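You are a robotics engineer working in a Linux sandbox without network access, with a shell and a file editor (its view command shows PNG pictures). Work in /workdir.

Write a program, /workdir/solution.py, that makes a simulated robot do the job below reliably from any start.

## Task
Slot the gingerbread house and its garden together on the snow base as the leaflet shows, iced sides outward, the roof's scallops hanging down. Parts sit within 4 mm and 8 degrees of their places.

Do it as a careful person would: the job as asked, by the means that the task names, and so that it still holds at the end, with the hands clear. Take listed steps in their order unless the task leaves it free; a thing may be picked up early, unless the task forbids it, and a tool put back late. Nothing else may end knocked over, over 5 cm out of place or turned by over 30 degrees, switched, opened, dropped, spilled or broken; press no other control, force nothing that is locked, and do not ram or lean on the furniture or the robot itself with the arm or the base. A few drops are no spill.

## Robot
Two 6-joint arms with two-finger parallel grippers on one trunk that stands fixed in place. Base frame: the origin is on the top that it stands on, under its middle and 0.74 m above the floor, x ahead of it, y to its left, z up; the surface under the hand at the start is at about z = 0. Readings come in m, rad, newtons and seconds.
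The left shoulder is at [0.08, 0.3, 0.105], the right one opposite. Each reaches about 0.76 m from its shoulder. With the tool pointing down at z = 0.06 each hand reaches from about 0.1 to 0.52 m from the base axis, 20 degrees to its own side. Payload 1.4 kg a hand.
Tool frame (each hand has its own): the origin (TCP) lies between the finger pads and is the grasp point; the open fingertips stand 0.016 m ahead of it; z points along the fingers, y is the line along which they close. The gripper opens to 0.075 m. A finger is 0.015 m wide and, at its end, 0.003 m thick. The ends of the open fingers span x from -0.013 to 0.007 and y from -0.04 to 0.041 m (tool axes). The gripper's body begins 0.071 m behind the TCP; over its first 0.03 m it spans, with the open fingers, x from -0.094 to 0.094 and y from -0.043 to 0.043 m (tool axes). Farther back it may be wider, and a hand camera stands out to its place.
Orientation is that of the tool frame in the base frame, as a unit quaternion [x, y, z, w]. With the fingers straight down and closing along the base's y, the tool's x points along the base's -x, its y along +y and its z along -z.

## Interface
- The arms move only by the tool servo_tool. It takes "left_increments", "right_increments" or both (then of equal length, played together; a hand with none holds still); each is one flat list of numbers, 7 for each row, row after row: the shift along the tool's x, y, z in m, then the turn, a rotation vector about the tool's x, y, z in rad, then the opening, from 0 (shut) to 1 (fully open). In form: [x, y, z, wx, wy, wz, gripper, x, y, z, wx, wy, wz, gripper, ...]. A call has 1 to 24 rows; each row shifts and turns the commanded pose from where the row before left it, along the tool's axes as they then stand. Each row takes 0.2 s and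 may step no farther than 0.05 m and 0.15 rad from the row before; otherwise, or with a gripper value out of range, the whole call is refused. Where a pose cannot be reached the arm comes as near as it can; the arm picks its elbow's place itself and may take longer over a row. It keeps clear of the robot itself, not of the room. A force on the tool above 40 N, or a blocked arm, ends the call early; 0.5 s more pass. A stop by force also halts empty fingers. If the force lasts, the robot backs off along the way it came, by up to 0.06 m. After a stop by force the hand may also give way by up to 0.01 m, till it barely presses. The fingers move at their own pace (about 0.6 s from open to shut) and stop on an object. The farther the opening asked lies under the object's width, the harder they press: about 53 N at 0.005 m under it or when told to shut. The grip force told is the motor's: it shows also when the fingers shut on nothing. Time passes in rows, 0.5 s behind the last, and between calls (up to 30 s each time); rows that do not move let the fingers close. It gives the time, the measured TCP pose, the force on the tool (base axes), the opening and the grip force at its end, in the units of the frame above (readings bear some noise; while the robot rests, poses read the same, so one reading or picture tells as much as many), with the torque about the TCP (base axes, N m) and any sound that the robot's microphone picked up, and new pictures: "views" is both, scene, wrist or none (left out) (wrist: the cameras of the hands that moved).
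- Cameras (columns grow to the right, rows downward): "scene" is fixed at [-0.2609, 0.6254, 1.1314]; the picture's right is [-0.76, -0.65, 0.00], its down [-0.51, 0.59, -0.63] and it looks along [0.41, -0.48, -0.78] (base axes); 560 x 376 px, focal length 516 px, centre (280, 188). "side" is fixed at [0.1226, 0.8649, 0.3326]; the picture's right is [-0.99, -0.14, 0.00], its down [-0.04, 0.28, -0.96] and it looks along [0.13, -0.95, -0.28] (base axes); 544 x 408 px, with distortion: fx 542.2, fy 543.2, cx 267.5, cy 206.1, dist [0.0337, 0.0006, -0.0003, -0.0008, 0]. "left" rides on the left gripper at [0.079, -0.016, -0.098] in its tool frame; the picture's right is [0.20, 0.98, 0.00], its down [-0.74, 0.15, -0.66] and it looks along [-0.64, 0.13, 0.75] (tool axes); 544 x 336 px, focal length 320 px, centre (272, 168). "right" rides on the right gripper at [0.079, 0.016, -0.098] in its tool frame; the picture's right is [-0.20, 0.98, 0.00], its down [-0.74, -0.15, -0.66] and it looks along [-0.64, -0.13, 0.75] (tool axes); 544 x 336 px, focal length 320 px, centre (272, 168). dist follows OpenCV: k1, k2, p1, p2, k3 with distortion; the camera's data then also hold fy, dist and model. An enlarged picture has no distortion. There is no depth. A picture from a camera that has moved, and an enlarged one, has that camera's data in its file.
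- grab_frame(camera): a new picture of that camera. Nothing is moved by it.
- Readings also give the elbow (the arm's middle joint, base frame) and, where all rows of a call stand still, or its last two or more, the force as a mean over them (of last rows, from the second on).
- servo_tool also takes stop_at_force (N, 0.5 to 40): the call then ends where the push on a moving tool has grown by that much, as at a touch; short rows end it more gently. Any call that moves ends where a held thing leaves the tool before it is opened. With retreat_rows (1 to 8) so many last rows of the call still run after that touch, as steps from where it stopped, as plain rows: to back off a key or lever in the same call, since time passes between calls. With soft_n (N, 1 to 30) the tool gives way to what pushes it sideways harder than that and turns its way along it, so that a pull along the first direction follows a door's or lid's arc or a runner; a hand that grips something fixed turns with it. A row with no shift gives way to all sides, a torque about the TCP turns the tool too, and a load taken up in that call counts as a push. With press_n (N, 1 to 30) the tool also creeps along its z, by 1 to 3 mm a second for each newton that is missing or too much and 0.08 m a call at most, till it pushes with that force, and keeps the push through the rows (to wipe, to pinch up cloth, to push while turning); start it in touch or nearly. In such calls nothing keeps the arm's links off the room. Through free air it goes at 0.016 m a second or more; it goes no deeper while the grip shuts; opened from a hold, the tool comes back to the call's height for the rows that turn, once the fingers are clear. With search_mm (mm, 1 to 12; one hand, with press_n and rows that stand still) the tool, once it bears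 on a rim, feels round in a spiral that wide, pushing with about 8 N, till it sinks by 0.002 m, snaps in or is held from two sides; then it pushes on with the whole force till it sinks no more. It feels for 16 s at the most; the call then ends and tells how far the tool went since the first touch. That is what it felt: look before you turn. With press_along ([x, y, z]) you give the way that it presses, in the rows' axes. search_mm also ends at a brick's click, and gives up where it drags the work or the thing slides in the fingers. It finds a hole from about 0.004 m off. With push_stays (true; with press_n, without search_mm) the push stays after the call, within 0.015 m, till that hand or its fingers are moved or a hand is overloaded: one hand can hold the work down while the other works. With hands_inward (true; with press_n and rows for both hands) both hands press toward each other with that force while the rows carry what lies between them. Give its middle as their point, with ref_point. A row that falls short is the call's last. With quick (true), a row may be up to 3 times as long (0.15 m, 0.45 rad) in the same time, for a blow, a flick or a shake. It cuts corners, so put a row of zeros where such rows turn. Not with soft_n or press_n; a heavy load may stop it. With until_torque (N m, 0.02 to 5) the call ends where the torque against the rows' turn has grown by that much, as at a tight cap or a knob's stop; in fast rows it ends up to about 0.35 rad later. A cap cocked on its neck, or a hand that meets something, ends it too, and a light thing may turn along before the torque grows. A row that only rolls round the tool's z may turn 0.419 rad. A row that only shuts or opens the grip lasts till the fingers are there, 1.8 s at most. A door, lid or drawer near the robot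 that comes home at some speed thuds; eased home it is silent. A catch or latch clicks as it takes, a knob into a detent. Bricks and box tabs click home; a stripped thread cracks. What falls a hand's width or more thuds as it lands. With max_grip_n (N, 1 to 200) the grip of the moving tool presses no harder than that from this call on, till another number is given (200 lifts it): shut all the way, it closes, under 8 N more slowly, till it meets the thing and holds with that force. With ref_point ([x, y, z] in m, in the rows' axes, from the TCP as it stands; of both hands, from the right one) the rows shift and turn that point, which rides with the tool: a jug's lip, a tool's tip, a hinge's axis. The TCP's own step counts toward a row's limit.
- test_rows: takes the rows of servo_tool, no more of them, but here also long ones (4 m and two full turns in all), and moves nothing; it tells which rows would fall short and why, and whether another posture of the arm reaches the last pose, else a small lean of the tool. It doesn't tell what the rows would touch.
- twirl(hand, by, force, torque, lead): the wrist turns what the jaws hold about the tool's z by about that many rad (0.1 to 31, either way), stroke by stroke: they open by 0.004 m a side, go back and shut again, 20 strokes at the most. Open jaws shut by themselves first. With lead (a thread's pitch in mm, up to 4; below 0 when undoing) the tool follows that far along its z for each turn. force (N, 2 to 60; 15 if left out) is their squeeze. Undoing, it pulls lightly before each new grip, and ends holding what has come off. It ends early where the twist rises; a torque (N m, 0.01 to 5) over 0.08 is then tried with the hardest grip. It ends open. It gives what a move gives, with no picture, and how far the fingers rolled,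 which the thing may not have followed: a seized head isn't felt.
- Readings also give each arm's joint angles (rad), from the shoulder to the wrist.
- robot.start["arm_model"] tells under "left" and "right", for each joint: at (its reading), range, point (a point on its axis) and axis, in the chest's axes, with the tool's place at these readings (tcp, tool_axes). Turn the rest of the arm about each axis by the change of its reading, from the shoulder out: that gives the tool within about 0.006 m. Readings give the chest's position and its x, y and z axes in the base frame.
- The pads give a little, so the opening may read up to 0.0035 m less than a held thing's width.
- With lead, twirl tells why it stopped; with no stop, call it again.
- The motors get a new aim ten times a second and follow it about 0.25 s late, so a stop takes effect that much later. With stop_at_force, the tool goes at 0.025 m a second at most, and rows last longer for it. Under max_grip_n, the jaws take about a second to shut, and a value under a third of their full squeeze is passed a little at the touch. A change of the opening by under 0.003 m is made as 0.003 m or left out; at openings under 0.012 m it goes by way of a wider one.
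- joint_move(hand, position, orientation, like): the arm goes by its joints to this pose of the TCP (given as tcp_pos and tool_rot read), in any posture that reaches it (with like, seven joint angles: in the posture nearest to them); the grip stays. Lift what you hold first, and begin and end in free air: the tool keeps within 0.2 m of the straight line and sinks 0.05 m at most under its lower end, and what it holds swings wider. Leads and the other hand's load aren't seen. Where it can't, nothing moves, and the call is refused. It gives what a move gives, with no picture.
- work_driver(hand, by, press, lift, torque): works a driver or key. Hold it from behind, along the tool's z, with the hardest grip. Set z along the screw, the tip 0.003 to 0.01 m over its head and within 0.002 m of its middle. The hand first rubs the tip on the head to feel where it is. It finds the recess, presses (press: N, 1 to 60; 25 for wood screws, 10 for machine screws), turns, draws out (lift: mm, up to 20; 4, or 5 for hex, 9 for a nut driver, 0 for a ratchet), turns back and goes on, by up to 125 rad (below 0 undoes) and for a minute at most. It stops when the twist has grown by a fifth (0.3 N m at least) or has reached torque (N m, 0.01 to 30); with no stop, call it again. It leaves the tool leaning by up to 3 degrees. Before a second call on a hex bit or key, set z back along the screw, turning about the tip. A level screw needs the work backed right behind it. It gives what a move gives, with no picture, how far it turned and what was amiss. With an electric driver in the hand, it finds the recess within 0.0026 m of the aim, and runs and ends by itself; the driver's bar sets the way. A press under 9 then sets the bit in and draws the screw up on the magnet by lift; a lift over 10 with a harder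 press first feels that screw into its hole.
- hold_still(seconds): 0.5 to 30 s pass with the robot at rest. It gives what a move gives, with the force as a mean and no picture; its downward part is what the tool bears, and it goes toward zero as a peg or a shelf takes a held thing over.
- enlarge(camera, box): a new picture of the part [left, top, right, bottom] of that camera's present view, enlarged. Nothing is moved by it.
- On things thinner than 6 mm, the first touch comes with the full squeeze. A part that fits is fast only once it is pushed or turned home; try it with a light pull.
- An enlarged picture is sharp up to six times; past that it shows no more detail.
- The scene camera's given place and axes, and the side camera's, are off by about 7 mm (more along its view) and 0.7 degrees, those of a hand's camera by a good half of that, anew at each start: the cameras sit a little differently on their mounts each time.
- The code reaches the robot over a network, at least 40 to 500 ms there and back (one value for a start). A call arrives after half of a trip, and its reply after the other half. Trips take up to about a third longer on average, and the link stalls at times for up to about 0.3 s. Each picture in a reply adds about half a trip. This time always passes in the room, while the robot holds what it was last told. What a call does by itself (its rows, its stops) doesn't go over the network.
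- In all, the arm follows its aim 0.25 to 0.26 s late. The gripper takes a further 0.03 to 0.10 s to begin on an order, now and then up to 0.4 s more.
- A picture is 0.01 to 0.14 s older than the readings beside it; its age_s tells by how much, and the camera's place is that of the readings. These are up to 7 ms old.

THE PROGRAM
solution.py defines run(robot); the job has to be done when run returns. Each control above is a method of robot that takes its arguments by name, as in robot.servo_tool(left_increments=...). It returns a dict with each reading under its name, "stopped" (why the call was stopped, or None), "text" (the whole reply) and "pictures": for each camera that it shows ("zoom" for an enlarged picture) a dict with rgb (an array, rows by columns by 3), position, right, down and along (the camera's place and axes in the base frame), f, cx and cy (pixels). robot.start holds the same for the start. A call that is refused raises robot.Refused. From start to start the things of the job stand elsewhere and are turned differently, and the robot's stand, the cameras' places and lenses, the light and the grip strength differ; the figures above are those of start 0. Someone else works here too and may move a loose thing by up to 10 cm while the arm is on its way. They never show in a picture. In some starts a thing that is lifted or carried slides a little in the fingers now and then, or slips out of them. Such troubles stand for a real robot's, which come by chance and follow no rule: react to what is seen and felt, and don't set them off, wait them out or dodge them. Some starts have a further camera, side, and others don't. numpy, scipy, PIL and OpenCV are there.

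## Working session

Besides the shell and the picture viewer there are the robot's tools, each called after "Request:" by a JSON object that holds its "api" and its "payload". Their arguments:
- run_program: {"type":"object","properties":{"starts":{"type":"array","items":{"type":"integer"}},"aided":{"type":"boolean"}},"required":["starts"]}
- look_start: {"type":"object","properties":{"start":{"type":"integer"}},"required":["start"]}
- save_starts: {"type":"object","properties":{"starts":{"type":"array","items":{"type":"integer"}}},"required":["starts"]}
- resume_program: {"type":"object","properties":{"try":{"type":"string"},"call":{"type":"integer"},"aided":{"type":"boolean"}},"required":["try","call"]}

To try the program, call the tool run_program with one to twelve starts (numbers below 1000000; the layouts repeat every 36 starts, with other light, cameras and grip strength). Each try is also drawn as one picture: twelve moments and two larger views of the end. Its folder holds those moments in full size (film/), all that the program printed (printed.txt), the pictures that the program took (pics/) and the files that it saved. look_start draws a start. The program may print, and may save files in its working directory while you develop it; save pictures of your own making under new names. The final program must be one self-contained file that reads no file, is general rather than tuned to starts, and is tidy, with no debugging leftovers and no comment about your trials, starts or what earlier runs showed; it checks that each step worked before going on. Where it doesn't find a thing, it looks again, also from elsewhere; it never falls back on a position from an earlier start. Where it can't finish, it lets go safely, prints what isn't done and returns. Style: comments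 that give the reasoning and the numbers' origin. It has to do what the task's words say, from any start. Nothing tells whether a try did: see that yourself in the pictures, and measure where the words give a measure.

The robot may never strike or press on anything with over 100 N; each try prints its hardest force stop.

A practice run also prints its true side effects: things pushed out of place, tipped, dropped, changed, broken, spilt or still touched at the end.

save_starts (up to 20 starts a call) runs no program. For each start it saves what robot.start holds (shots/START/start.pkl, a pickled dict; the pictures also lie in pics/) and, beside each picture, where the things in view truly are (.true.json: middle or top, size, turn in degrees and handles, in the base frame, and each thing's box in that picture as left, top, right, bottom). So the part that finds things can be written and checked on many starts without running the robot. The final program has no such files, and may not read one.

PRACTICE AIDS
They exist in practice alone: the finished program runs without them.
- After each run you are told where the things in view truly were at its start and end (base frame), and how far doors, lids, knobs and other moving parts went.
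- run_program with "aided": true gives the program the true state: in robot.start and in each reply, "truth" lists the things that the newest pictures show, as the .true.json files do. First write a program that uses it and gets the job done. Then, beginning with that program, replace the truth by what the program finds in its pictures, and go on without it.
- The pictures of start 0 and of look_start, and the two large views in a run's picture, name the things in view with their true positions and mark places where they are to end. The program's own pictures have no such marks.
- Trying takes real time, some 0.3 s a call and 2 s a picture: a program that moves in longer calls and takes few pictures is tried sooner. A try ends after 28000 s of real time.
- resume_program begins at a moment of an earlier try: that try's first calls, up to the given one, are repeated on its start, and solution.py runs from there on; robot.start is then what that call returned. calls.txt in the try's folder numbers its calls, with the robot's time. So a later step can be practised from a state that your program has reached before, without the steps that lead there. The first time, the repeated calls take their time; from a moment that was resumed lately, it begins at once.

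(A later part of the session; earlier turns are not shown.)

View /tmp/a.png

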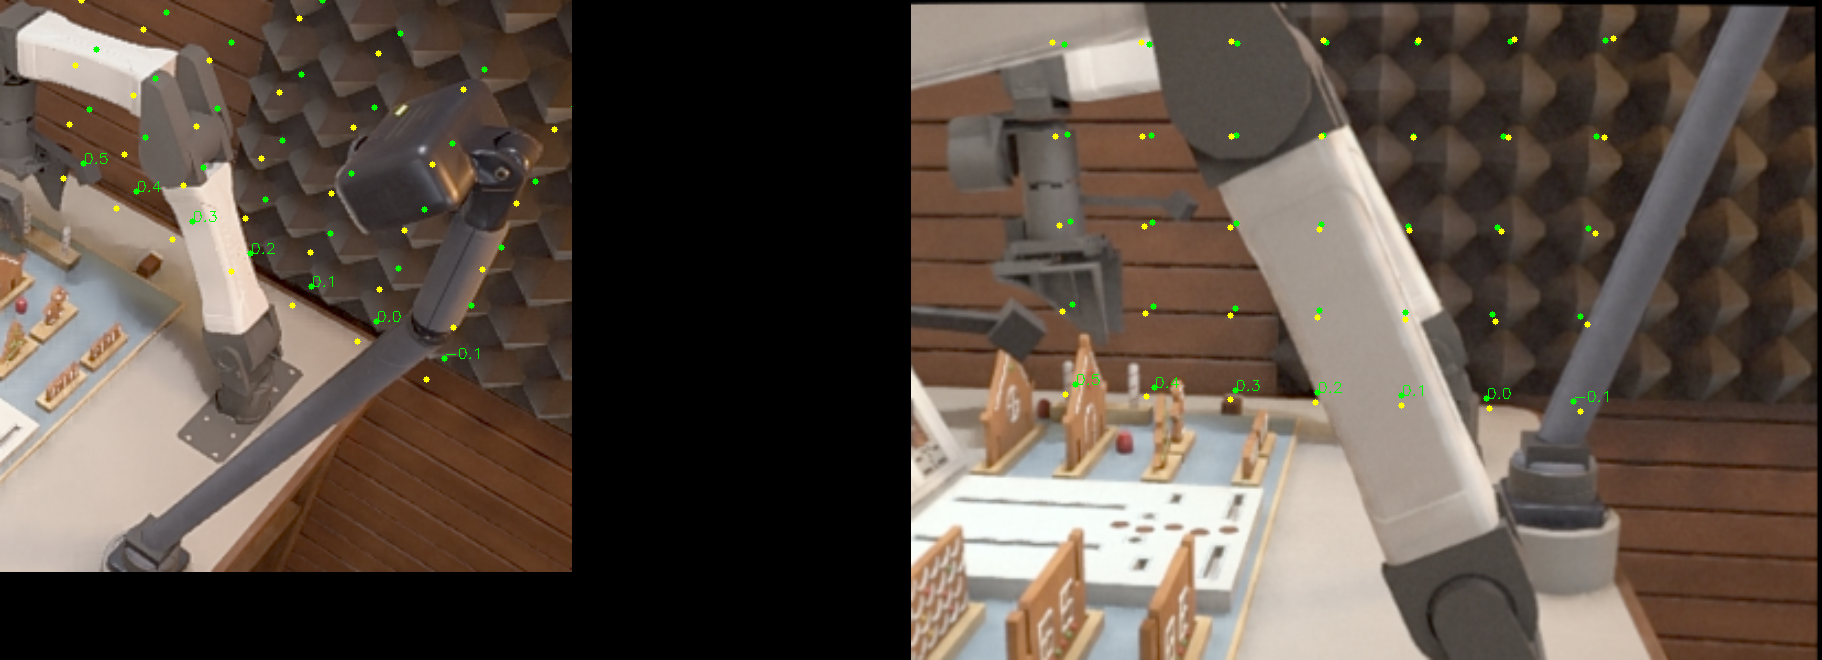

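```bash
cd /workdir; wc -l dev/*.py; cat dev/build.py; cat dev/job.py
```

```text
   274 dev/arm.py
    16 dev/build.py
    41 dev/cal.py
     9 dev/calp.py
   194 dev/cell.py
    94 dev/dbg.py
   217 dev/job.py
   111 dev/kin.py
   122 dev/model.py
    20 dev/off.py
   148 dev/plan.py
     8 dev/sh.py
   205 dev/shape.py
    12 dev/t.py
    16 dev/tc.py
    49 dev/v.py
   365 dev/vision.py
    10 dev/x.py
  1911 total
import sys,re
mods=['kin','shape','vision','model','arm','plan','cell','job']+sys.argv[1:]
head='''from contextlib import suppress

import cv2
import numpy as np
from scipy.sparse.csgraph import dijkstra
from scipy.spatial.distance import cdist
from scipy.spatial.transform import Rotation as Rot
'''
out=head
for m in mods:
    s=open(f'/workdir/dev/{m}.py').read()
    out+='\n\n'+s.split('#--\n',1)[1].strip('\n')+'\n'
open('/workdir/solution.py','w').write(out)
print(len(out.splitlines()),'lines')
from cell import *
#--
class Place:
    """Where a part is to go. `entry`: the height above it (mm) at which the part has to find its slot.
    `anchors`: points in the part's frame (mm) and the places of the parts that take them."""

    def __init__(self, name, kind, T, entry, anchors=()):
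        self.name, self.kind, self.T, self.anchors = name, kind, T, anchors
        self.entry, self.rise = entry / 1000, entry / 1000 + 0.014
        self.part = self.seen = None

    def ties(self):
        """The parts that carry this place may have been nudged since they were last inspected."""
        return [Tie(place.part, None, place.seen, NUDGED) for place in dict.fromkeys(place for _, place in self.anchors)]

    def goal(self):
        """The place, shifted and turned about the upright to where the parts that carry it truly stand."""
        if not self.anchors:
            return self.T
        drawn = move(self.T, np.array([point for point, place in self.anchors]) / 1000)
        true = np.array([move(place.part.T @ inv(place.T), p) for p, (_, place) in zip(drawn, self.anchors)])
        a, b = ((p - p.mean(0)) @ (1, 1j, 0) for p in (drawn, true))
        return shift(true.mean(0)) @ turn(2, np.angle(np.vdot(a, b))) @ shift(-drawn.mean(0)) @ self.T


def leaflet():
    walls = [Place(f'{name} wall', 'wall', at(HOUSE_X, HOUSE_Y + 45 * s, SLOT_Z, -90 * s), 10) for name, s in SIDE.items()]
    gables = [Place(f'{kind} gable', kind, at(HOUSE_X + 52 * s, HOUSE_Y, SNOW_Z, 90 + 90 * s), 60,
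                    [((0, -45 * s, 35), walls[0]), ((0, 45 * s, 35), walls[1])]) for kind, s in (('window', 1), ('door', -1))]
    slope = shift(-LUG / 1000, 0, (SLOPE - LUG) / 1000) @ turn(1, np.pi / 4) @ shift(-0.0035, 0, 0)
    roofs = [Place(f'{name} roof', 'roof', at(HOUSE_X, HOUSE_Y, SNOW_Z, -90 * s) @ slope, 0,
                   [((0, 52 * s, 0), gables[0]), ((0, -52 * s, 0), gables[1])]) for name, s in SIDE.items()]
    top = SNOW_Z + SHOULDER
    ridge = Place('ridge', 'ridge', at(HOUSE_X, HOUSE_Y, top), 11.7, [((52, 0, 10), gables[0]), ((-52, 0, 10), gables[1])])
    sweets = [Place(name, name.split()[-1], at(HOUSE_X + x, HOUSE_Y, top + 8), 6, [((d, 0, 0), ridge) for d in (-9, 9)])
              for name, x in (('back gumdrop', 31), ('front gumdrop', -31), ('chimney', 0))]
    garden = [Place(name, name.split()[-1], at(x, HOUSE_Y + y, SLOT_Z), 10)
              for name, x, y in (('left stick', 302, 26), ('right stick', 302, -26), ('tree', 288, 72), ('man', 288, -72),
                                 ('left fence', 238, 60), ('right fence', 238, -60))]
    return walls + gables + roofs + [ridge] + sweets + garden


# The points of each kind of part (mm) that have to find their way into a slot, or over a peg.
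TIPS = {kind: np.array([(0, -u, 0), (0, u, 0)]) / 1000
        for kind, u in dict(wall=70, roof=52, door=45, window=45, tree=14, man=14, fence=30, chimney=12, stick=0, gumdrop=0).items()}
TIPS['ridge'] = np.array([(-0.052, 0, 0), (0.052, 0, 0)])
GRASPS = {kind: Grasps(kind) for kind in SKINS}
STANDING = [0.001, 0.002, 0.0003, 0.005, 0.03, 0.012]
NUDGED = [0.0008, 0.0008, 0.0003, 0.005, 0.015, 0.01]
SEATED = [0.002, 0.002, 0.002, 0.03, 0.08, 0.03]


REGRIP = 1.5


class Leg:
    """One pick and place: the arm, the part, its grasp, and where it goes."""

    def __init__(self, arm, part, c, k_take, k_leave, place):
        grasps = GRASPS[part.name]
        self.arm, self.part, self.place = arm, part, place
        self.grasp, self.width, self.opening = grasps.poses[k_leave, c], grasps.width[c], grasps.opening[c]
        self.back = grasps.back[c]
        self.relabel = grasps.symmetries[k_take] @ inv(grasps.symmetries[k_leave])
        self.c = c


class Builder(Cell):
    def survey(self):
        for arm in self.arms.values():
            s = SIDE[arm.hand]
            for y, facing in ((0.25 * s, (-0.6, 0, 1)), (0.2 * s, (0, 0.7 * s, 1)), (0.025, (0, s, 0.9)), (0.025, (-0.7, 0.3 * s, 1)), (0.25 * s, (0.2, -0.4 * s, 1))):
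                self.watch(arm, move(shift(0.35, y, 0.03), [(-0.05, 0, 0), (0.05, 0, 0)]), np.array([facing]), distance=(0.27, 0.4))
                self.fit([self.picture(arm.hand)])
            self.park(arm)

    def rests(self, part):
        """Places where a part can be stood down to be gripped anew: the free racks, either way round."""
        half = -SHAPES[part.name].low[1] * 1000
        for x, y, length, slot in RACKS:
            others = [other.T[:3, 3] for other in self.parts if other is not part]
            if slot > min(half, 75) and np.linalg.norm(others - at(x, y, RACK_Z)[:3, 3], axis=1).min() > 0.02:
                for yaw in (0, 180):
                    yield Place('rack', part.name, at(x, y, RACK_Z, yaw), 21 - RACK_Z)

    def plan(self, part, place, rests):
        """The cost of the best way to get a part to its place by way of any rests, and that way's first leg."""
        grasps, arms = GRASPS[part.name], list(self.arms.values())
        things = self.kit + [other for other in self.parts if other is not part] + [self.stand, Thing('room', ROOM)]
        stops = [Place('start', part.name, part.T, 9), place, *rests]
        costs = np.array([[grasp_costs(arm, grasps, stop.goal(), stop.rise, things) for arm in arms] for stop in stops])
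        legs = costs.min(2)[:, None] + costs.min(2) + grasps.cost + REGRIP
        total, following = dijkstra(legs.min((2, 3)), indices=1, return_predecessors=True)
        if np.isinf(total[0]):
            return np.inf, None
        stop = following[0]
        a, c = np.unravel_index(legs[0, stop].argmin(), legs.shape[2:])
        return total[0], Leg(arms[a], part, c, costs[0, a, :, c].argmin(), costs[stop, a, :, c].argmin(), stops[stop])

    def next_leg(self, place):
        """A regrip is thought about only if the straight way costs more than the regrip alone would."""
        parts = [part for part in self.parts if part.name == place.kind and all(part is not other.part for other in self.places)]
        ways = [self.plan(part, place, []) for part in parts]
        if min(cost for cost, leg in ways) > 2 * REGRIP + 1:
            ways = [self.plan(part, place, self.rests(part)) for part in parts]
        leg = min(ways, key=lambda way: way[0])[1]
        if leg is None:
            raise Stopped('no grasp reaches both the part and its place')
        return leg

    def see(self, arm, part, spread=STANDING):
        fit = self.fit([self.picture(arm.hand)], [Tie(part, None, part.T, spread)])
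        return fit.support(part)

    def take(self, leg):
        arm, part, grasp = leg.arm, leg.part, leg.grasp
        part.T = part.T @ leg.relabel
        ends = [T @ grasp for T in (part.T, leg.place.goal())]
        self.park(arm.partner, self.needs(arm, ends + [arm.withdrawn(T, leg.back) for T in ends]))
        arm.open_to(leg.opening)
        self.travel(arm, arm.joints(arm.withdrawn(part.T @ grasp, leg.back)))
        self.see(arm, part)
        arm.settle(arm.withdrawn(part.T @ grasp, leg.back), np.zeros(3), 0.002, 3)
        arm.slide(part.T @ grasp)
        self.see(arm, part)
        arm.settle(part.T @ grasp, np.zeros(3), 0.0012)
        # Gingerbread gets 4 to 10 N. A gumdrop, which dents from 7 N on and tapers, is felt for in small steps.
        squeezes, least = (np.arange(1, 3.6, 0.5), 1.8) if part.name == 'gumdrop' else ([1.15] * 4, 4)
        for squeeze in squeezes:
            if arm.pinch(leg.width - squeeze / 1000) > least:
                break
            arm.open_to(leg.opening)
        else:
            raise Stopped('the fingers close on nothing')
        # The pads centre the part and turn it flat between them.
        off = twist(inv(arm.tool()) @ part.T @ grasp) * (1, 0, 1, 0, 1, 0)
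        arm.held, arm.seat = part, screw(off) @ inv(grasp)
        arm.slide(shift(0, 0, 0.023) @ arm.tool())
        self.fit([self.picture(arm.hand)])

    def bring(self, leg):
        """Carries the held part over its place and brings the other hand's camera to watch from the side."""
        arm, place = leg.arm, leg.place
        goal, skin = place.goal(), SKINS[arm.held.name]
        tool = goal @ inv(arm.seat)
        self.travel(arm, arm.joints(shift(0, 0, place.rise) @ tool))
        blockers = self.needs(arm, [tool, arm.withdrawn(tool, leg.back)])
        sight = goal[:3, 3] - (tool @ arm.eye)[:3, 3]
        aside = np.array([sight[1], -sight[0], 0]) / np.hypot(*sight[:2])
        foot = move(shift(0, 0, place.entry + 0.004) @ goal, skin[skin[:, 2] < 0.001])
        self.watch(arm.partner, foot[::len(foot) // 8 + 1], np.array([aside, -aside]) + (0, 0, 0.6), blockers)

    def pictures(self, arm, points):
        """The working hand's view, and the other's: whole, to tell where it is, and enlarged."""
        views = [self.picture(arm.hand), self.picture(arm.partner.hand, points)]
        return views + [self.picture(arm.partner.hand)] if views[1].f > 1.1 * arm.partner.lens['f'] else views

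    def look(self, arm, place, touching=False):
        self.scenery()
        points = np.vstack([move(T, SKINS[arm.held.name]) for T in (arm.held.T, place.goal())])
        return self.fit(self.pictures(arm, points), place.ties(), 0.001, arm if touching else None)

    def height(self, arm, place):
        """How far the highest and the lowest tip of the held part are above their places."""
        tips = TIPS[place.kind]
        rise = (move(arm.tool() @ arm.seat, tips) - move(place.goal(), tips))[:, 2]
        return rise.max(), rise.min()

    def hover(self, arm, place, height):
        T = shift(0, 0, height) @ place.goal() @ inv(arm.seat)
        arm.slide(T)
        arm.settle(T, arm.seat[:3, 3], 0.002, 3)
        arm.relax()

    def aim(self, arm, place, height):
        arm.align(shift(0, 0, height) @ place.goal() @ inv(arm.seat), move(arm.seat, TIPS[place.kind]), 0.0004)

    def insert(self, arm, place):
        """Gets the held part into its slot. It won't slide in from the rim, so a miss means a new aim."""
        entry = place.entry
        for _ in range(8):
            self.hover(arm, place, entry + 0.007)
            for _ in range(2):
                self.look(arm, place)
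                self.aim(arm, place, entry)
            arm.dip(self.height(arm, place)[0] - max(entry - 0.005, -0.001), arm.seat[:3, 3])
            self.look(arm, place, touching=True)
            if self.height(arm, place)[0] < max(entry - 0.0015, 0.004) and self.lower(arm, place):
                return
        raise Stopped('it does not go in')

    def lower(self, arm, place):
        """Takes the part the rest of the way down, in stages that are too short to press hard if it catches."""
        last = np.inf
        while True:
            high, low = self.height(arm, place)
            if low < 0.0015 and high < 0.004:
                return True
            if high > last - 0.001:
                return False
            last = high
            arm.slide(shift(0, 0, max(low - 0.011, -0.001)) @ place.goal() @ inv(arm.seat), 0.002)
            self.look(arm, place, touching=True)

    def release(self, leg):
        arm = leg.arm
        self.scenery()
        arm.open_to(leg.opening)
        arm.held = None
        arm.slide(arm.withdrawn(arm.tool(), leg.back))

    def inspect(self, leg):
        part, place = leg.part, leg.place
        fit = self.fit(self.pictures(leg.arm, move(part.T, SKINS[part.name])), [Tie(part, None, part.T, SEATED)] + place.ties())
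        for seen in [place] + [anchor for _, anchor in place.anchors]:
            seen.seen = seen.part.T
        return fit.support(part)
```

```bash
cd /workdir; cat dev/cell.py; cat dev/plan.py
```

```text
from plan import *
from contextlib import suppress
#--
# ---------------------------------------------------------------------------------------------------------------
# The work cell: where everything is, how that is seen, and how the arms get about.
# ---------------------------------------------------------------------------------------------------------------
FIXED_CAMERA_DOUBT = [0.006, 0.006, 0.012, 0.01, 0.01, 0.01]  # the data sheet's 7 mm and 0.7 degrees
HAND_CAMERA_DOUBT = [0.003, 0.003, 0.007, 0.005, 0.005, 0.005]
PARKED = np.array([(swing, -0.45, elbow, 1.1, np.pi / 2, 0) for swing in (0, -0.3, -0.6) for elbow in (1.95, 1.45)])


class Cell:
    def __init__(self, robot):
        self.robot = robot
        self.arms = {hand: Arm(robot, hand) for hand in SIDE}
        self.arms['left'].partner, self.arms['right'].partner = self.arms['right'], self.arms['left']
        self.kit = [Thing(kind, SHAPES[kind]) for kind in ('base', 'board')]
        self.parts = [Thing(kind, SHAPES[kind], T) for kind, T in RACKED]
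        self.stand = Thing('stand', POLE, rough=True)
        self.cameras = {}

    def scenery(self):
        """All that a camera may see, with the arms and what they hold where they are now."""
        things = self.kit + self.parts + [self.stand]
        for arm in self.arms.values():
            arm.body.T, arm.body.shape = arm.tool(), gripper_shape(arm.opening)
            frames = arm.frames(arm.q)
            things += [arm.body] + [Thing('link', shape, frames[k], rough=True) for k, shape in LINK_SHAPES.items()]
            if arm.held:
                arm.held.T = arm.body.T @ arm.seat
        return things

    def obstacles(self, arm, *spared):
        self.scenery()
        other = arm.partner
        return (self.kit + [part for part in self.parts if part is not arm.held and part not in spared]
                + [self.stand, Thing('room', ROOM), Thing('arm', Balls(*other.balls(other.q, other.opening)))])

    def locate(self, pictures):
        """Finds the robot's place in the kit's frame with the fixed cameras: the model's colours are tried at a grid
        of places and turns, and the best of them are refined by their edges."""
        pictures = {name: pictures[name] for name in ('scene', 'side') if name in pictures}
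        x, y, yaw = (a.ravel() for a in np.meshgrid(*[np.arange(-0.2, 0.201, 0.0125)] * 2, np.radians(np.arange(-20, 21, 4))))
        middle = np.array([0.35, 0.025, 0])
        places = shift(middle + np.c_[x, y, 0 * x]) @ turn(2, yaw) @ shift(-middle)
        view = View(pictures['scene'], Thing('camera', None, camera_pose(pictures['scene'])))
        caster = Caster(view, self.kit + self.parts)
        pixels = np.stack(np.meshgrid(*(np.arange(-20.0, n + 20, 3) for n in view.size)), -1).reshape(-1, 2)
        faces, depth = caster.cast(pixels)
        chosen = np.random.default_rng(0).permutation(np.nonzero(faces >= 0)[0])[:600]
        points = view.T[:3, 3] + view.rays(pixels[chosen]) * depth[chosen, None]
        model = Probes.emphasise(caster.colours[faces[chosen]])
        model -= model.mean(0)
        scores = []
        for chunk in np.array_split(places, 12):
            seen = Probes.emphasise(view.sample(view.project(move(chunk, points))[0], 2.0))
            seen -= seen.mean(1, keepdims=True)
            scores.append((seen * model).sum((1, 2)) / np.sqrt((seen ** 2).sum((1, 2)) + 1))
        scores, results = np.concatenate(scores), []
        for _ in range(4):
            best = scores.argmax()
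            scores[np.hypot(x - x[best], y - y[best]) < 0.03] = -np.inf
            self.stand_at(inv(places[best]))
            cameras = {name: Thing(name, None, self.stand.T @ camera_pose(picture)) for name, picture in pictures.items()}
            ties = [Tie(self.stand, None, self.stand.T, [0.012, 0.012, 0.0005, 0.0005, 0.0005, 0.035], self.stand.T @ shift(middle))]
            ties += [Tie(cameras[name], self.stand, camera_pose(picture), FIXED_CAMERA_DOUBT) for name, picture in pictures.items()]
            things = self.scenery()
            fit = Fit([(View(picture, cameras[name]), things) for name, picture in pictures.items()],
                      [self.stand, *cameras.values()], ties).run()
            results.append((fit.support()[1], self.stand.T, cameras))
            if results[-1][0] > 0.5:
                break
        support, T, self.cameras = max(results, key=lambda result: result[0])
        self.stand_at(T)
        return support

    def stand_at(self, T):
        self.stand.T = T
        for arm in self.arms.values():
            arm.stand = T

    def picture(self, hand, points=None):
        """A hand camera's picture, enlarged to hold just these points, but to no less than the model's 0.33 mm a pixel."""
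        arm = self.arms[hand]
        whole = View(arm.lens, arm.body, arm.eye)
        if points is not None:
            px, depth = whole.project(points)
            size = whole.size * min(1, max(*((np.ptp(px, axis=0) + 24) / whole.size), 0.00033 * whole.f / depth.mean()))
            corner = np.clip((px.min(0) + px.max(0) - size) / 2, 0, whole.size - size)
            if size[0] < 0.85 * whole.size[0]:
                box = [int(v) for v in (*corner, *(corner + size))]
                return View(self.robot.enlarge(camera=hand, box=box)['pictures']['zoom'], arm.body, arm.eye)
        return View(self.robot.grab_frame(camera=hand)['pictures'][hand], arm.body, arm.eye)

    def fit(self, views, ties=(), slip=0.002, touching=None):
        """Fits the tools, what they hold and the things in `ties` to the views. A held part may have slid by `slip`
        between the pads. An arm that is `touching` something bends, so nothing is learnt about it then."""
        things, ties = self.scenery(), list(ties)
        arms = [arm for arm in self.arms.values() if arm.held or any(view.mount is arm.body for view in views)]
        for arm in arms:
            ties.append(Tie(arm.body, None, arm.body.T, arm.doubt()[0] + (arm is touching) * 16 * arm.SCATTER))
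            if arm.held:
                ties.append(Tie(arm.held, arm.body, arm.seat, [slip, 0.0003, slip, 0.004, 20 * slip, 0.004], inv(arm.seat)))
        fit = Fit([(view, things) for view in views], [tie.thing for tie in ties], ties).run()
        for arm in arms:
            if arm.held and fit.support(arm.held)[1] > 0.4:
                arm.seat = inv(arm.body.T) @ arm.held.T
            if arm is not touching and any(view.mount is arm.body and fit.support(view=view)[1] > 0.45 for view in views):
                arm.learn(arm.body.T, fit.spread(arm.body))
        return fit

    def find_eye(self, arm, pictures):
        """Finds how the hand camera sits on its mount from the outline of the open fingers."""
        camera = Thing('camera', None, camera_mount(arm.hand))
        fingers = [Thing('finger', shape, shift(0, side * arm.opening / 2, 0)) for side, shape in FINGERS.items()]
        fit = Fit([(View(picture, camera), fingers) for picture in pictures], [camera], [Tie(camera, None, camera.T, HAND_CAMERA_DOUBT)])
        arm.eye = fit.run().free[0].T
        return fit

    def travel(self, arm, goal, margin=0.012):
        """Takes the arm to these joint angles on a free way. It slows at corners, which it would cut otherwise."""
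        load = move(arm.seat, SKINS[arm.held.name]) if arm.held else None
        way = route(arm, goal, self.obstacles(arm), load, margin)
        if way is None:
            raise NoWay('no free way')
        path = []
        for a, b in zip(way, way[1:]):
            share = np.linspace(0, np.pi, int(span(a, b) / 0.02) + 4)[1:]
            path.append(a + np.outer((1 - np.cos(share)) / 2, b - a))
        arm.follow(np.vstack(path))

    def needs(self, arm, poses):
        """The room that an arm is going to take at these poses of its tool."""
        return [Thing('arm', Balls(*arm.balls(arm.joints(T), arm.opening))) for T in poses]

    def park(self, arm, blockers=()):
        """Draws the arm in, and swings it out or up where the other arm needs the room. Its fingers open, out of the view."""
        gap = clearance(arm, PARKED, 0.075, self.obstacles(arm) + list(blockers), most=0.05)
        home = PARKED[gap.round(3).argmax()]
        if span(arm.q, home) > 0.03:
            self.travel(arm, home, 0.02)
        if arm.grip < 1:
            arm.open_to(0.075)

    def vantages(self, arm, points, facings, blockers=(), distance=(0.2, 0.6)):
        """Joint angles from which the hand camera sees the points, the best first. `facings`: good sides to see them from."""
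        random, count = np.random.default_rng(0), 20000
        target = points.mean(0)
        facings = facings / np.linalg.norm(facings, axis=1)[:, None]
        toward = random.standard_normal((count, 3)) * 0.6 + random.choice(facings, count)
        toward /= np.linalg.norm(toward, axis=1)[:, None]
        far = random.uniform(*distance, count)
        right = np.cross(toward, random.standard_normal((count, 3)))
        right /= np.linalg.norm(right, axis=1)[:, None]
        cameras = shift(target + toward * far[:, None])
        cameras[:, :3, :3] = np.stack([right, np.cross(right, toward), -toward], -1)
        # The fingers fill the picture's lower half, so the target goes into the upper one.
        q = arm.joints(cameras @ turn(1, random.uniform(-0.15, 0.15, count)) @ turn(0, -0.18) @ inv(arm.eye))
        cost = 3 * (1 - (toward @ facings.T).max(1)) + 3 * far + 0.7 * span(q, arm.q)
        order = np.argsort(cost)
        order = order[((slack(q) > 0.12) & (toward[:, 2] > 0.1))[order]][:400]
        things = self.obstacles(arm) + list(blockers)
        order = order[clearance(arm, q[order], arm.opening, things, most=0.03) > 0.025]
        # Rays end a little short of the points, which lie on things.
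        rays = cameras[order, None, :3, 3] - points
        length = np.linalg.norm(rays, axis=2, keepdims=True)
        steps = np.r_[0.012:0.1:0.004, 0.1:0.3:0.012][:, None]
        along = points[:, None] + (rays / length)[:, :, None] * np.minimum(steps, length[..., None] - 0.02)
        hidden = (gaps(along, np.zeros(1), things, most=0.003) < 0.002).mean(1) if len(order) else 0
        return q[order[np.argsort(cost[order] + 4 * hidden)]]

    def watch(self, arm, *args, **options):
        """Takes the hand camera to a vantage, if there is one that it can get to."""
        for q in self.vantages(arm, *args, **options)[:4]:
            with suppress(NoWay):
                self.travel(arm, q, 0.02)
                arm.relax()
                return True
        return False

    def wake(self):
        """Lifts the hands clear, then looks about from several sides to learn the hand cameras and the arms."""
        if self.locate(self.robot.start['pictures']) < 0.4:
            raise Stopped('the kit is not in sight')
        for hand, arm in self.arms.items():
            pictures = [self.robot.start['pictures'][hand]]
            raised = inverse_kinematics(hand, shift(0, 0, 0.028) @ arm.measured)
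            # The wrist can't point straight down much higher than this, so the hand tips outward as it rises on.
            tipped = inverse_kinematics(hand, shift(-0.02, 0, 0.1) @ about(arm.measured[:3, 3], turn(1, -0.45)) @ arm.measured)
            for q in (raised, tipped):
                arm.follow(np.linspace(arm.q, q, 8)[1:])
                pictures.append(self.robot.grab_frame(camera=hand)['pictures'][hand])
            self.find_eye(arm, pictures)
            self.fit([View(pictures[-1], arm.body, arm.eye)])
from arm import *
from scipy.sparse.csgraph import dijkstra
from scipy.spatial.distance import cdist
#--
# ---------------------------------------------------------------------------------------------------------------
# Planning: clearances, routes and grasps.
# ---------------------------------------------------------------------------------------------------------------
LEVERS = np.array([0.42, 0.42, 0.38, 0.28, 0.22, 0.13])  # about how far (m) the hand's outermost bits go per rad
SKINS = {kind: SHAPES[kind].skin() for kind in SHAPES if kind not in ('base', 'board')}


class Balls:
    """An arm that stands still, as an obstacle for the other."""

    def __init__(self, middles, radii):
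        self.middles, self.radii = middles, radii
        self.corners = np.vstack([middles - radii[:, None], middles + radii[:, None]])

    def distance(self, points, within):
        result = np.full(len(points), np.inf)
        large = self.radii > 0.02
        for group in (large, ~large):
            middles, radii = self.middles[group], self.radii[group]
            rows = (np.maximum(middles.min(0) - points, points - middles.max(0)).max(1) < within + radii.max()).nonzero()[0]
            for chunk in np.array_split(rows, len(rows) // 20000 + 1):
                result[chunk] = np.minimum(result[chunk], (cdist(points[chunk], middles) - radii).min(1, initial=np.inf))
        return result


def gaps(points, radii, things, most=0.02):
    """The least gap, up to `most`, between the things and each set of balls (the last two axes of `points`)."""
    flat, radii = points.reshape(-1, 3), np.broadcast_to(radii, points.shape[:-1]).ravel()
    within, gap = radii + most, np.full(len(flat), float(most))
    lows, highs = (flat - within[:, None]).T.copy(), (flat + within[:, None]).T.copy()
    for thing in things:
        box = move(thing.T, thing.shape.corners)
        near = ((lows < box.max(0)[:, None]) & (highs > box.min(0)[:, None])).all(0).nonzero()[0]
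        if len(near):
            gap[near] = np.minimum(gap[near], thing.shape.distance(move(inv(thing.T), flat[near]), within[near]) - radii[near])
    return gap.reshape(points.shape[:-1]).min(-1)


def clearance(arm, q, opening, things, load=None, most=0.02):
    """The least gap for each row of joint angles. `load`: points in the tool's frame that ride along."""
    if not len(q):
        return np.zeros(0)
    points, radii = arm.balls(q, opening)
    if load is not None:
        points, radii = np.concatenate([points, move(arm.frames(q)[:, 6], load)], 1), np.r_[radii, np.zeros(len(load))]
    # The first five balls are the arm's own foot and upper arm, which the hand may swing into.
    hand = np.r_[len(LINK_BALLS):len(LINK_BALLS) + 16, len(LINK_BALLS) + 16:len(radii):5]
    own = np.linalg.norm(points[:, hand, None] - points[:, None, :5], axis=3) - radii[hand, None] - radii[:5]
    return np.minimum(gaps(points[:, 2:], radii[2:], things, most), own.min((1, 2)))


def span(a, b):
    return np.linalg.norm((b - a) * LEVERS, axis=-1)


def route(arm, goal, things, load, margin=0.012):
    """Corners of a short free way in joint space, or None. Edges of a random map are tested only when they are wanted."""
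    def gap(q):
        return clearance(arm, q, arm.opening, things, load, margin + 0.001)
    random = np.random.default_rng(0)
    ends = np.array([arm.q, goal])
    end_gaps = gap(ends)
    end_gaps -= 0.001 + 0.25 * np.abs(end_gaps)
    # Most ways go up, across and down, so the map begins with the ends raised by the shoulder.
    raised = (ends[:, None] - np.outer((0.07, 0.15, 0.25, 0.4), (0, 1, 0, 0, 0, 0))).reshape(-1, 6)
    for count in (0, 100, 600):
        nodes = ends[0] + random.uniform(-0.1, 1.1, (count, 1)) * (ends[1] - ends[0])
        nodes += random.standard_normal((count, 6)) * random.uniform(0.02, 0.16, (count, 1)) / np.maximum(LEVERS, 0.25)
        nodes[:, 1] -= random.uniform(0, 0.3, count)
        nodes = np.vstack([raised, nodes])
        nodes = nodes[slack(nodes) > 0.06]
        nodes = np.vstack([ends, nodes[gap(nodes) > margin]])
        cost = span(nodes[:, None], nodes) + 0.03
        free = np.zeros(cost.shape, bool)
        for _ in range(80 + count // 2):
            length, previous = dijkstra(cost, indices=0, return_predecessors=True)
            if np.isinf(length[1]):
                break
            way = [1]
            while way[0]:
                way.insert(0, previous[way[0]])
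            for i, j in zip(way, way[1:]):
                if not free[i, j]:
                    q = np.linspace(nodes[i], nodes[j], int(cost[i, j] / 0.009))
                    # An end may be tighter than the margin; the way has to widen from there.
                    wanted = np.minimum(margin, (end_gaps + 0.06 * span(q[:, None], ends)).min(1))
                    if (gap(q) < wanted).any():
                        cost[i, j] = cost[j, i] = np.inf
                        break
                    free[i, j] = free[j, i] = True
            else:
                return nodes[way]
    return None


class Grasps:
    """All ways to hold a kind of part. `poses[k, c]` is the tool in the part's frame for grasp c, turned by the part's
    k-th symmetry. `cost` favours a grip over the part's middle, where a push from below doesn't swivel it."""

    def __init__(self, kind):
        shape = SHAPES[kind]
        self.symmetries = turn(2, np.arange(0, 2 * np.pi - 0.01, 2 * np.pi / dict(stick=24, gumdrop=24, chimney=4, ridge=2).get(kind, 1)))
        across_x, across_z = turn(2, np.pi / 2), turn(0, np.pi / 2)
        # A pinch: its middle (mm), a turn that brings y to its direction, its width, how far (mm) ahead of the TCP, a cost.
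        if kind == 'stick':
            pinches = [((0, 0, z), np.eye(4), 10, ahead, abs(z - 42) / 60) for z in (26, 34, 42, 50) for ahead in (6, 12)]
        elif kind == 'gumdrop':
            pinches = [((0, 0, z), np.eye(4), 18, ahead, 0.0) for z in (9, 12) for ahead in (9, 13)]
        elif kind == 'chimney':
            pinches = [((0, 0, z), np.eye(4), 20, ahead, 0.0) for z in (14, 20, 26) for ahead in (7, 12)]
        elif kind == 'ridge':
            pinches = [((x, 0, 4), np.eye(4), 36, ahead, abs(x) / 40 + (ahead > 9) / 3) for x in range(-60, 61, 10) for ahead in (8, 13)]
            pinches += [((x, y, 4), across_z, 8, 11, 2 + abs(x) / 40) for x in (-67, 67) for y in (-10, 0, 10)]
        else:
            grid = np.stack(np.meshgrid(np.arange(-66, 67, 6), np.arange(6, 118, 6)), -1).reshape(-1, 2)
            inside = -outside(shape.solids[0][0] * 1000, grid)
            pinches = [((0, -u, v), across_x, 7, 7, abs(u) / 30 + max(0, 9 - deep) / 4)
                       for (u, v), deep in zip(grid, inside) if deep > 4.9]
        rolls = (turn(1, np.radians(np.arange(0, 360, 15)))[:, None] @ turn(2, np.array([0, np.pi]))).reshape(-1, 4, 4)
        poses = np.concatenate([shift(np.array(p) / 1000) @ axis @ rolls @ shift(0, 0, -ahead / 1000) for p, axis, _, ahead, _ in pinches])
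        width, ahead, cost = (np.repeat([pinch[k] for pinch in pinches], len(rolls)) for k in (2, 3, 4))
        # How far the part reaches back between the fingers: the hand has to back off that much to come free.
        back = -move(inv(poses), SKINS[kind])
        depth = np.where((back[..., 0] > -0.012) & (back[..., 0] < 0.03 + np.maximum(back[..., 2], 0)), back[..., 2], -1).max(1)
        keep = (depth < 0.05) & (back[..., 2].max(1) < 0.075)
        self.poses, self.width, self.back = self.symmetries[:, None] @ poses[keep], width[keep] / 1000, depth[keep] + 0.026
        self.cost = cost[keep] + np.maximum(depth[keep] - 0.015, 0) * 25
        self.opening = np.minimum(self.width + 0.014, 0.075)


def grasp_costs(arm, grasps, T, rise, things):
    """What it costs this arm to take or leave a part at T with each grasp (inf: it can't). The part is to go straight
    up by `rise`, and the open hand straight back."""
    tools = T @ grasps.poses
    ways = np.stack([tools, arm.withdrawn(tools, grasps.back), shift(0, 0, rise) @ tools], -3)
    q = arm.joints(ways)
    room = slack(q).min(-1)
    cost = np.where(room > 0.05, 8 * np.maximum(0.2 - room, 0) + 0.4 * (1 + tools[..., 2, 2]), np.inf)
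    for opening in np.unique(grasps.opening):
        for step in (q[..., 0, :], q[..., 1, :], (q[..., 0, :] + q[..., 1, :]) / 2, q[..., 2, :]):
            rows = np.isfinite(cost) & (grasps.opening == opening)
            gap = clearance(arm, step[rows], opening, things, most=0.008)
            cost[rows] += np.where(gap > 0.001, (0.008 - gap) ** 2 * 30000, np.inf)
    return cost
```

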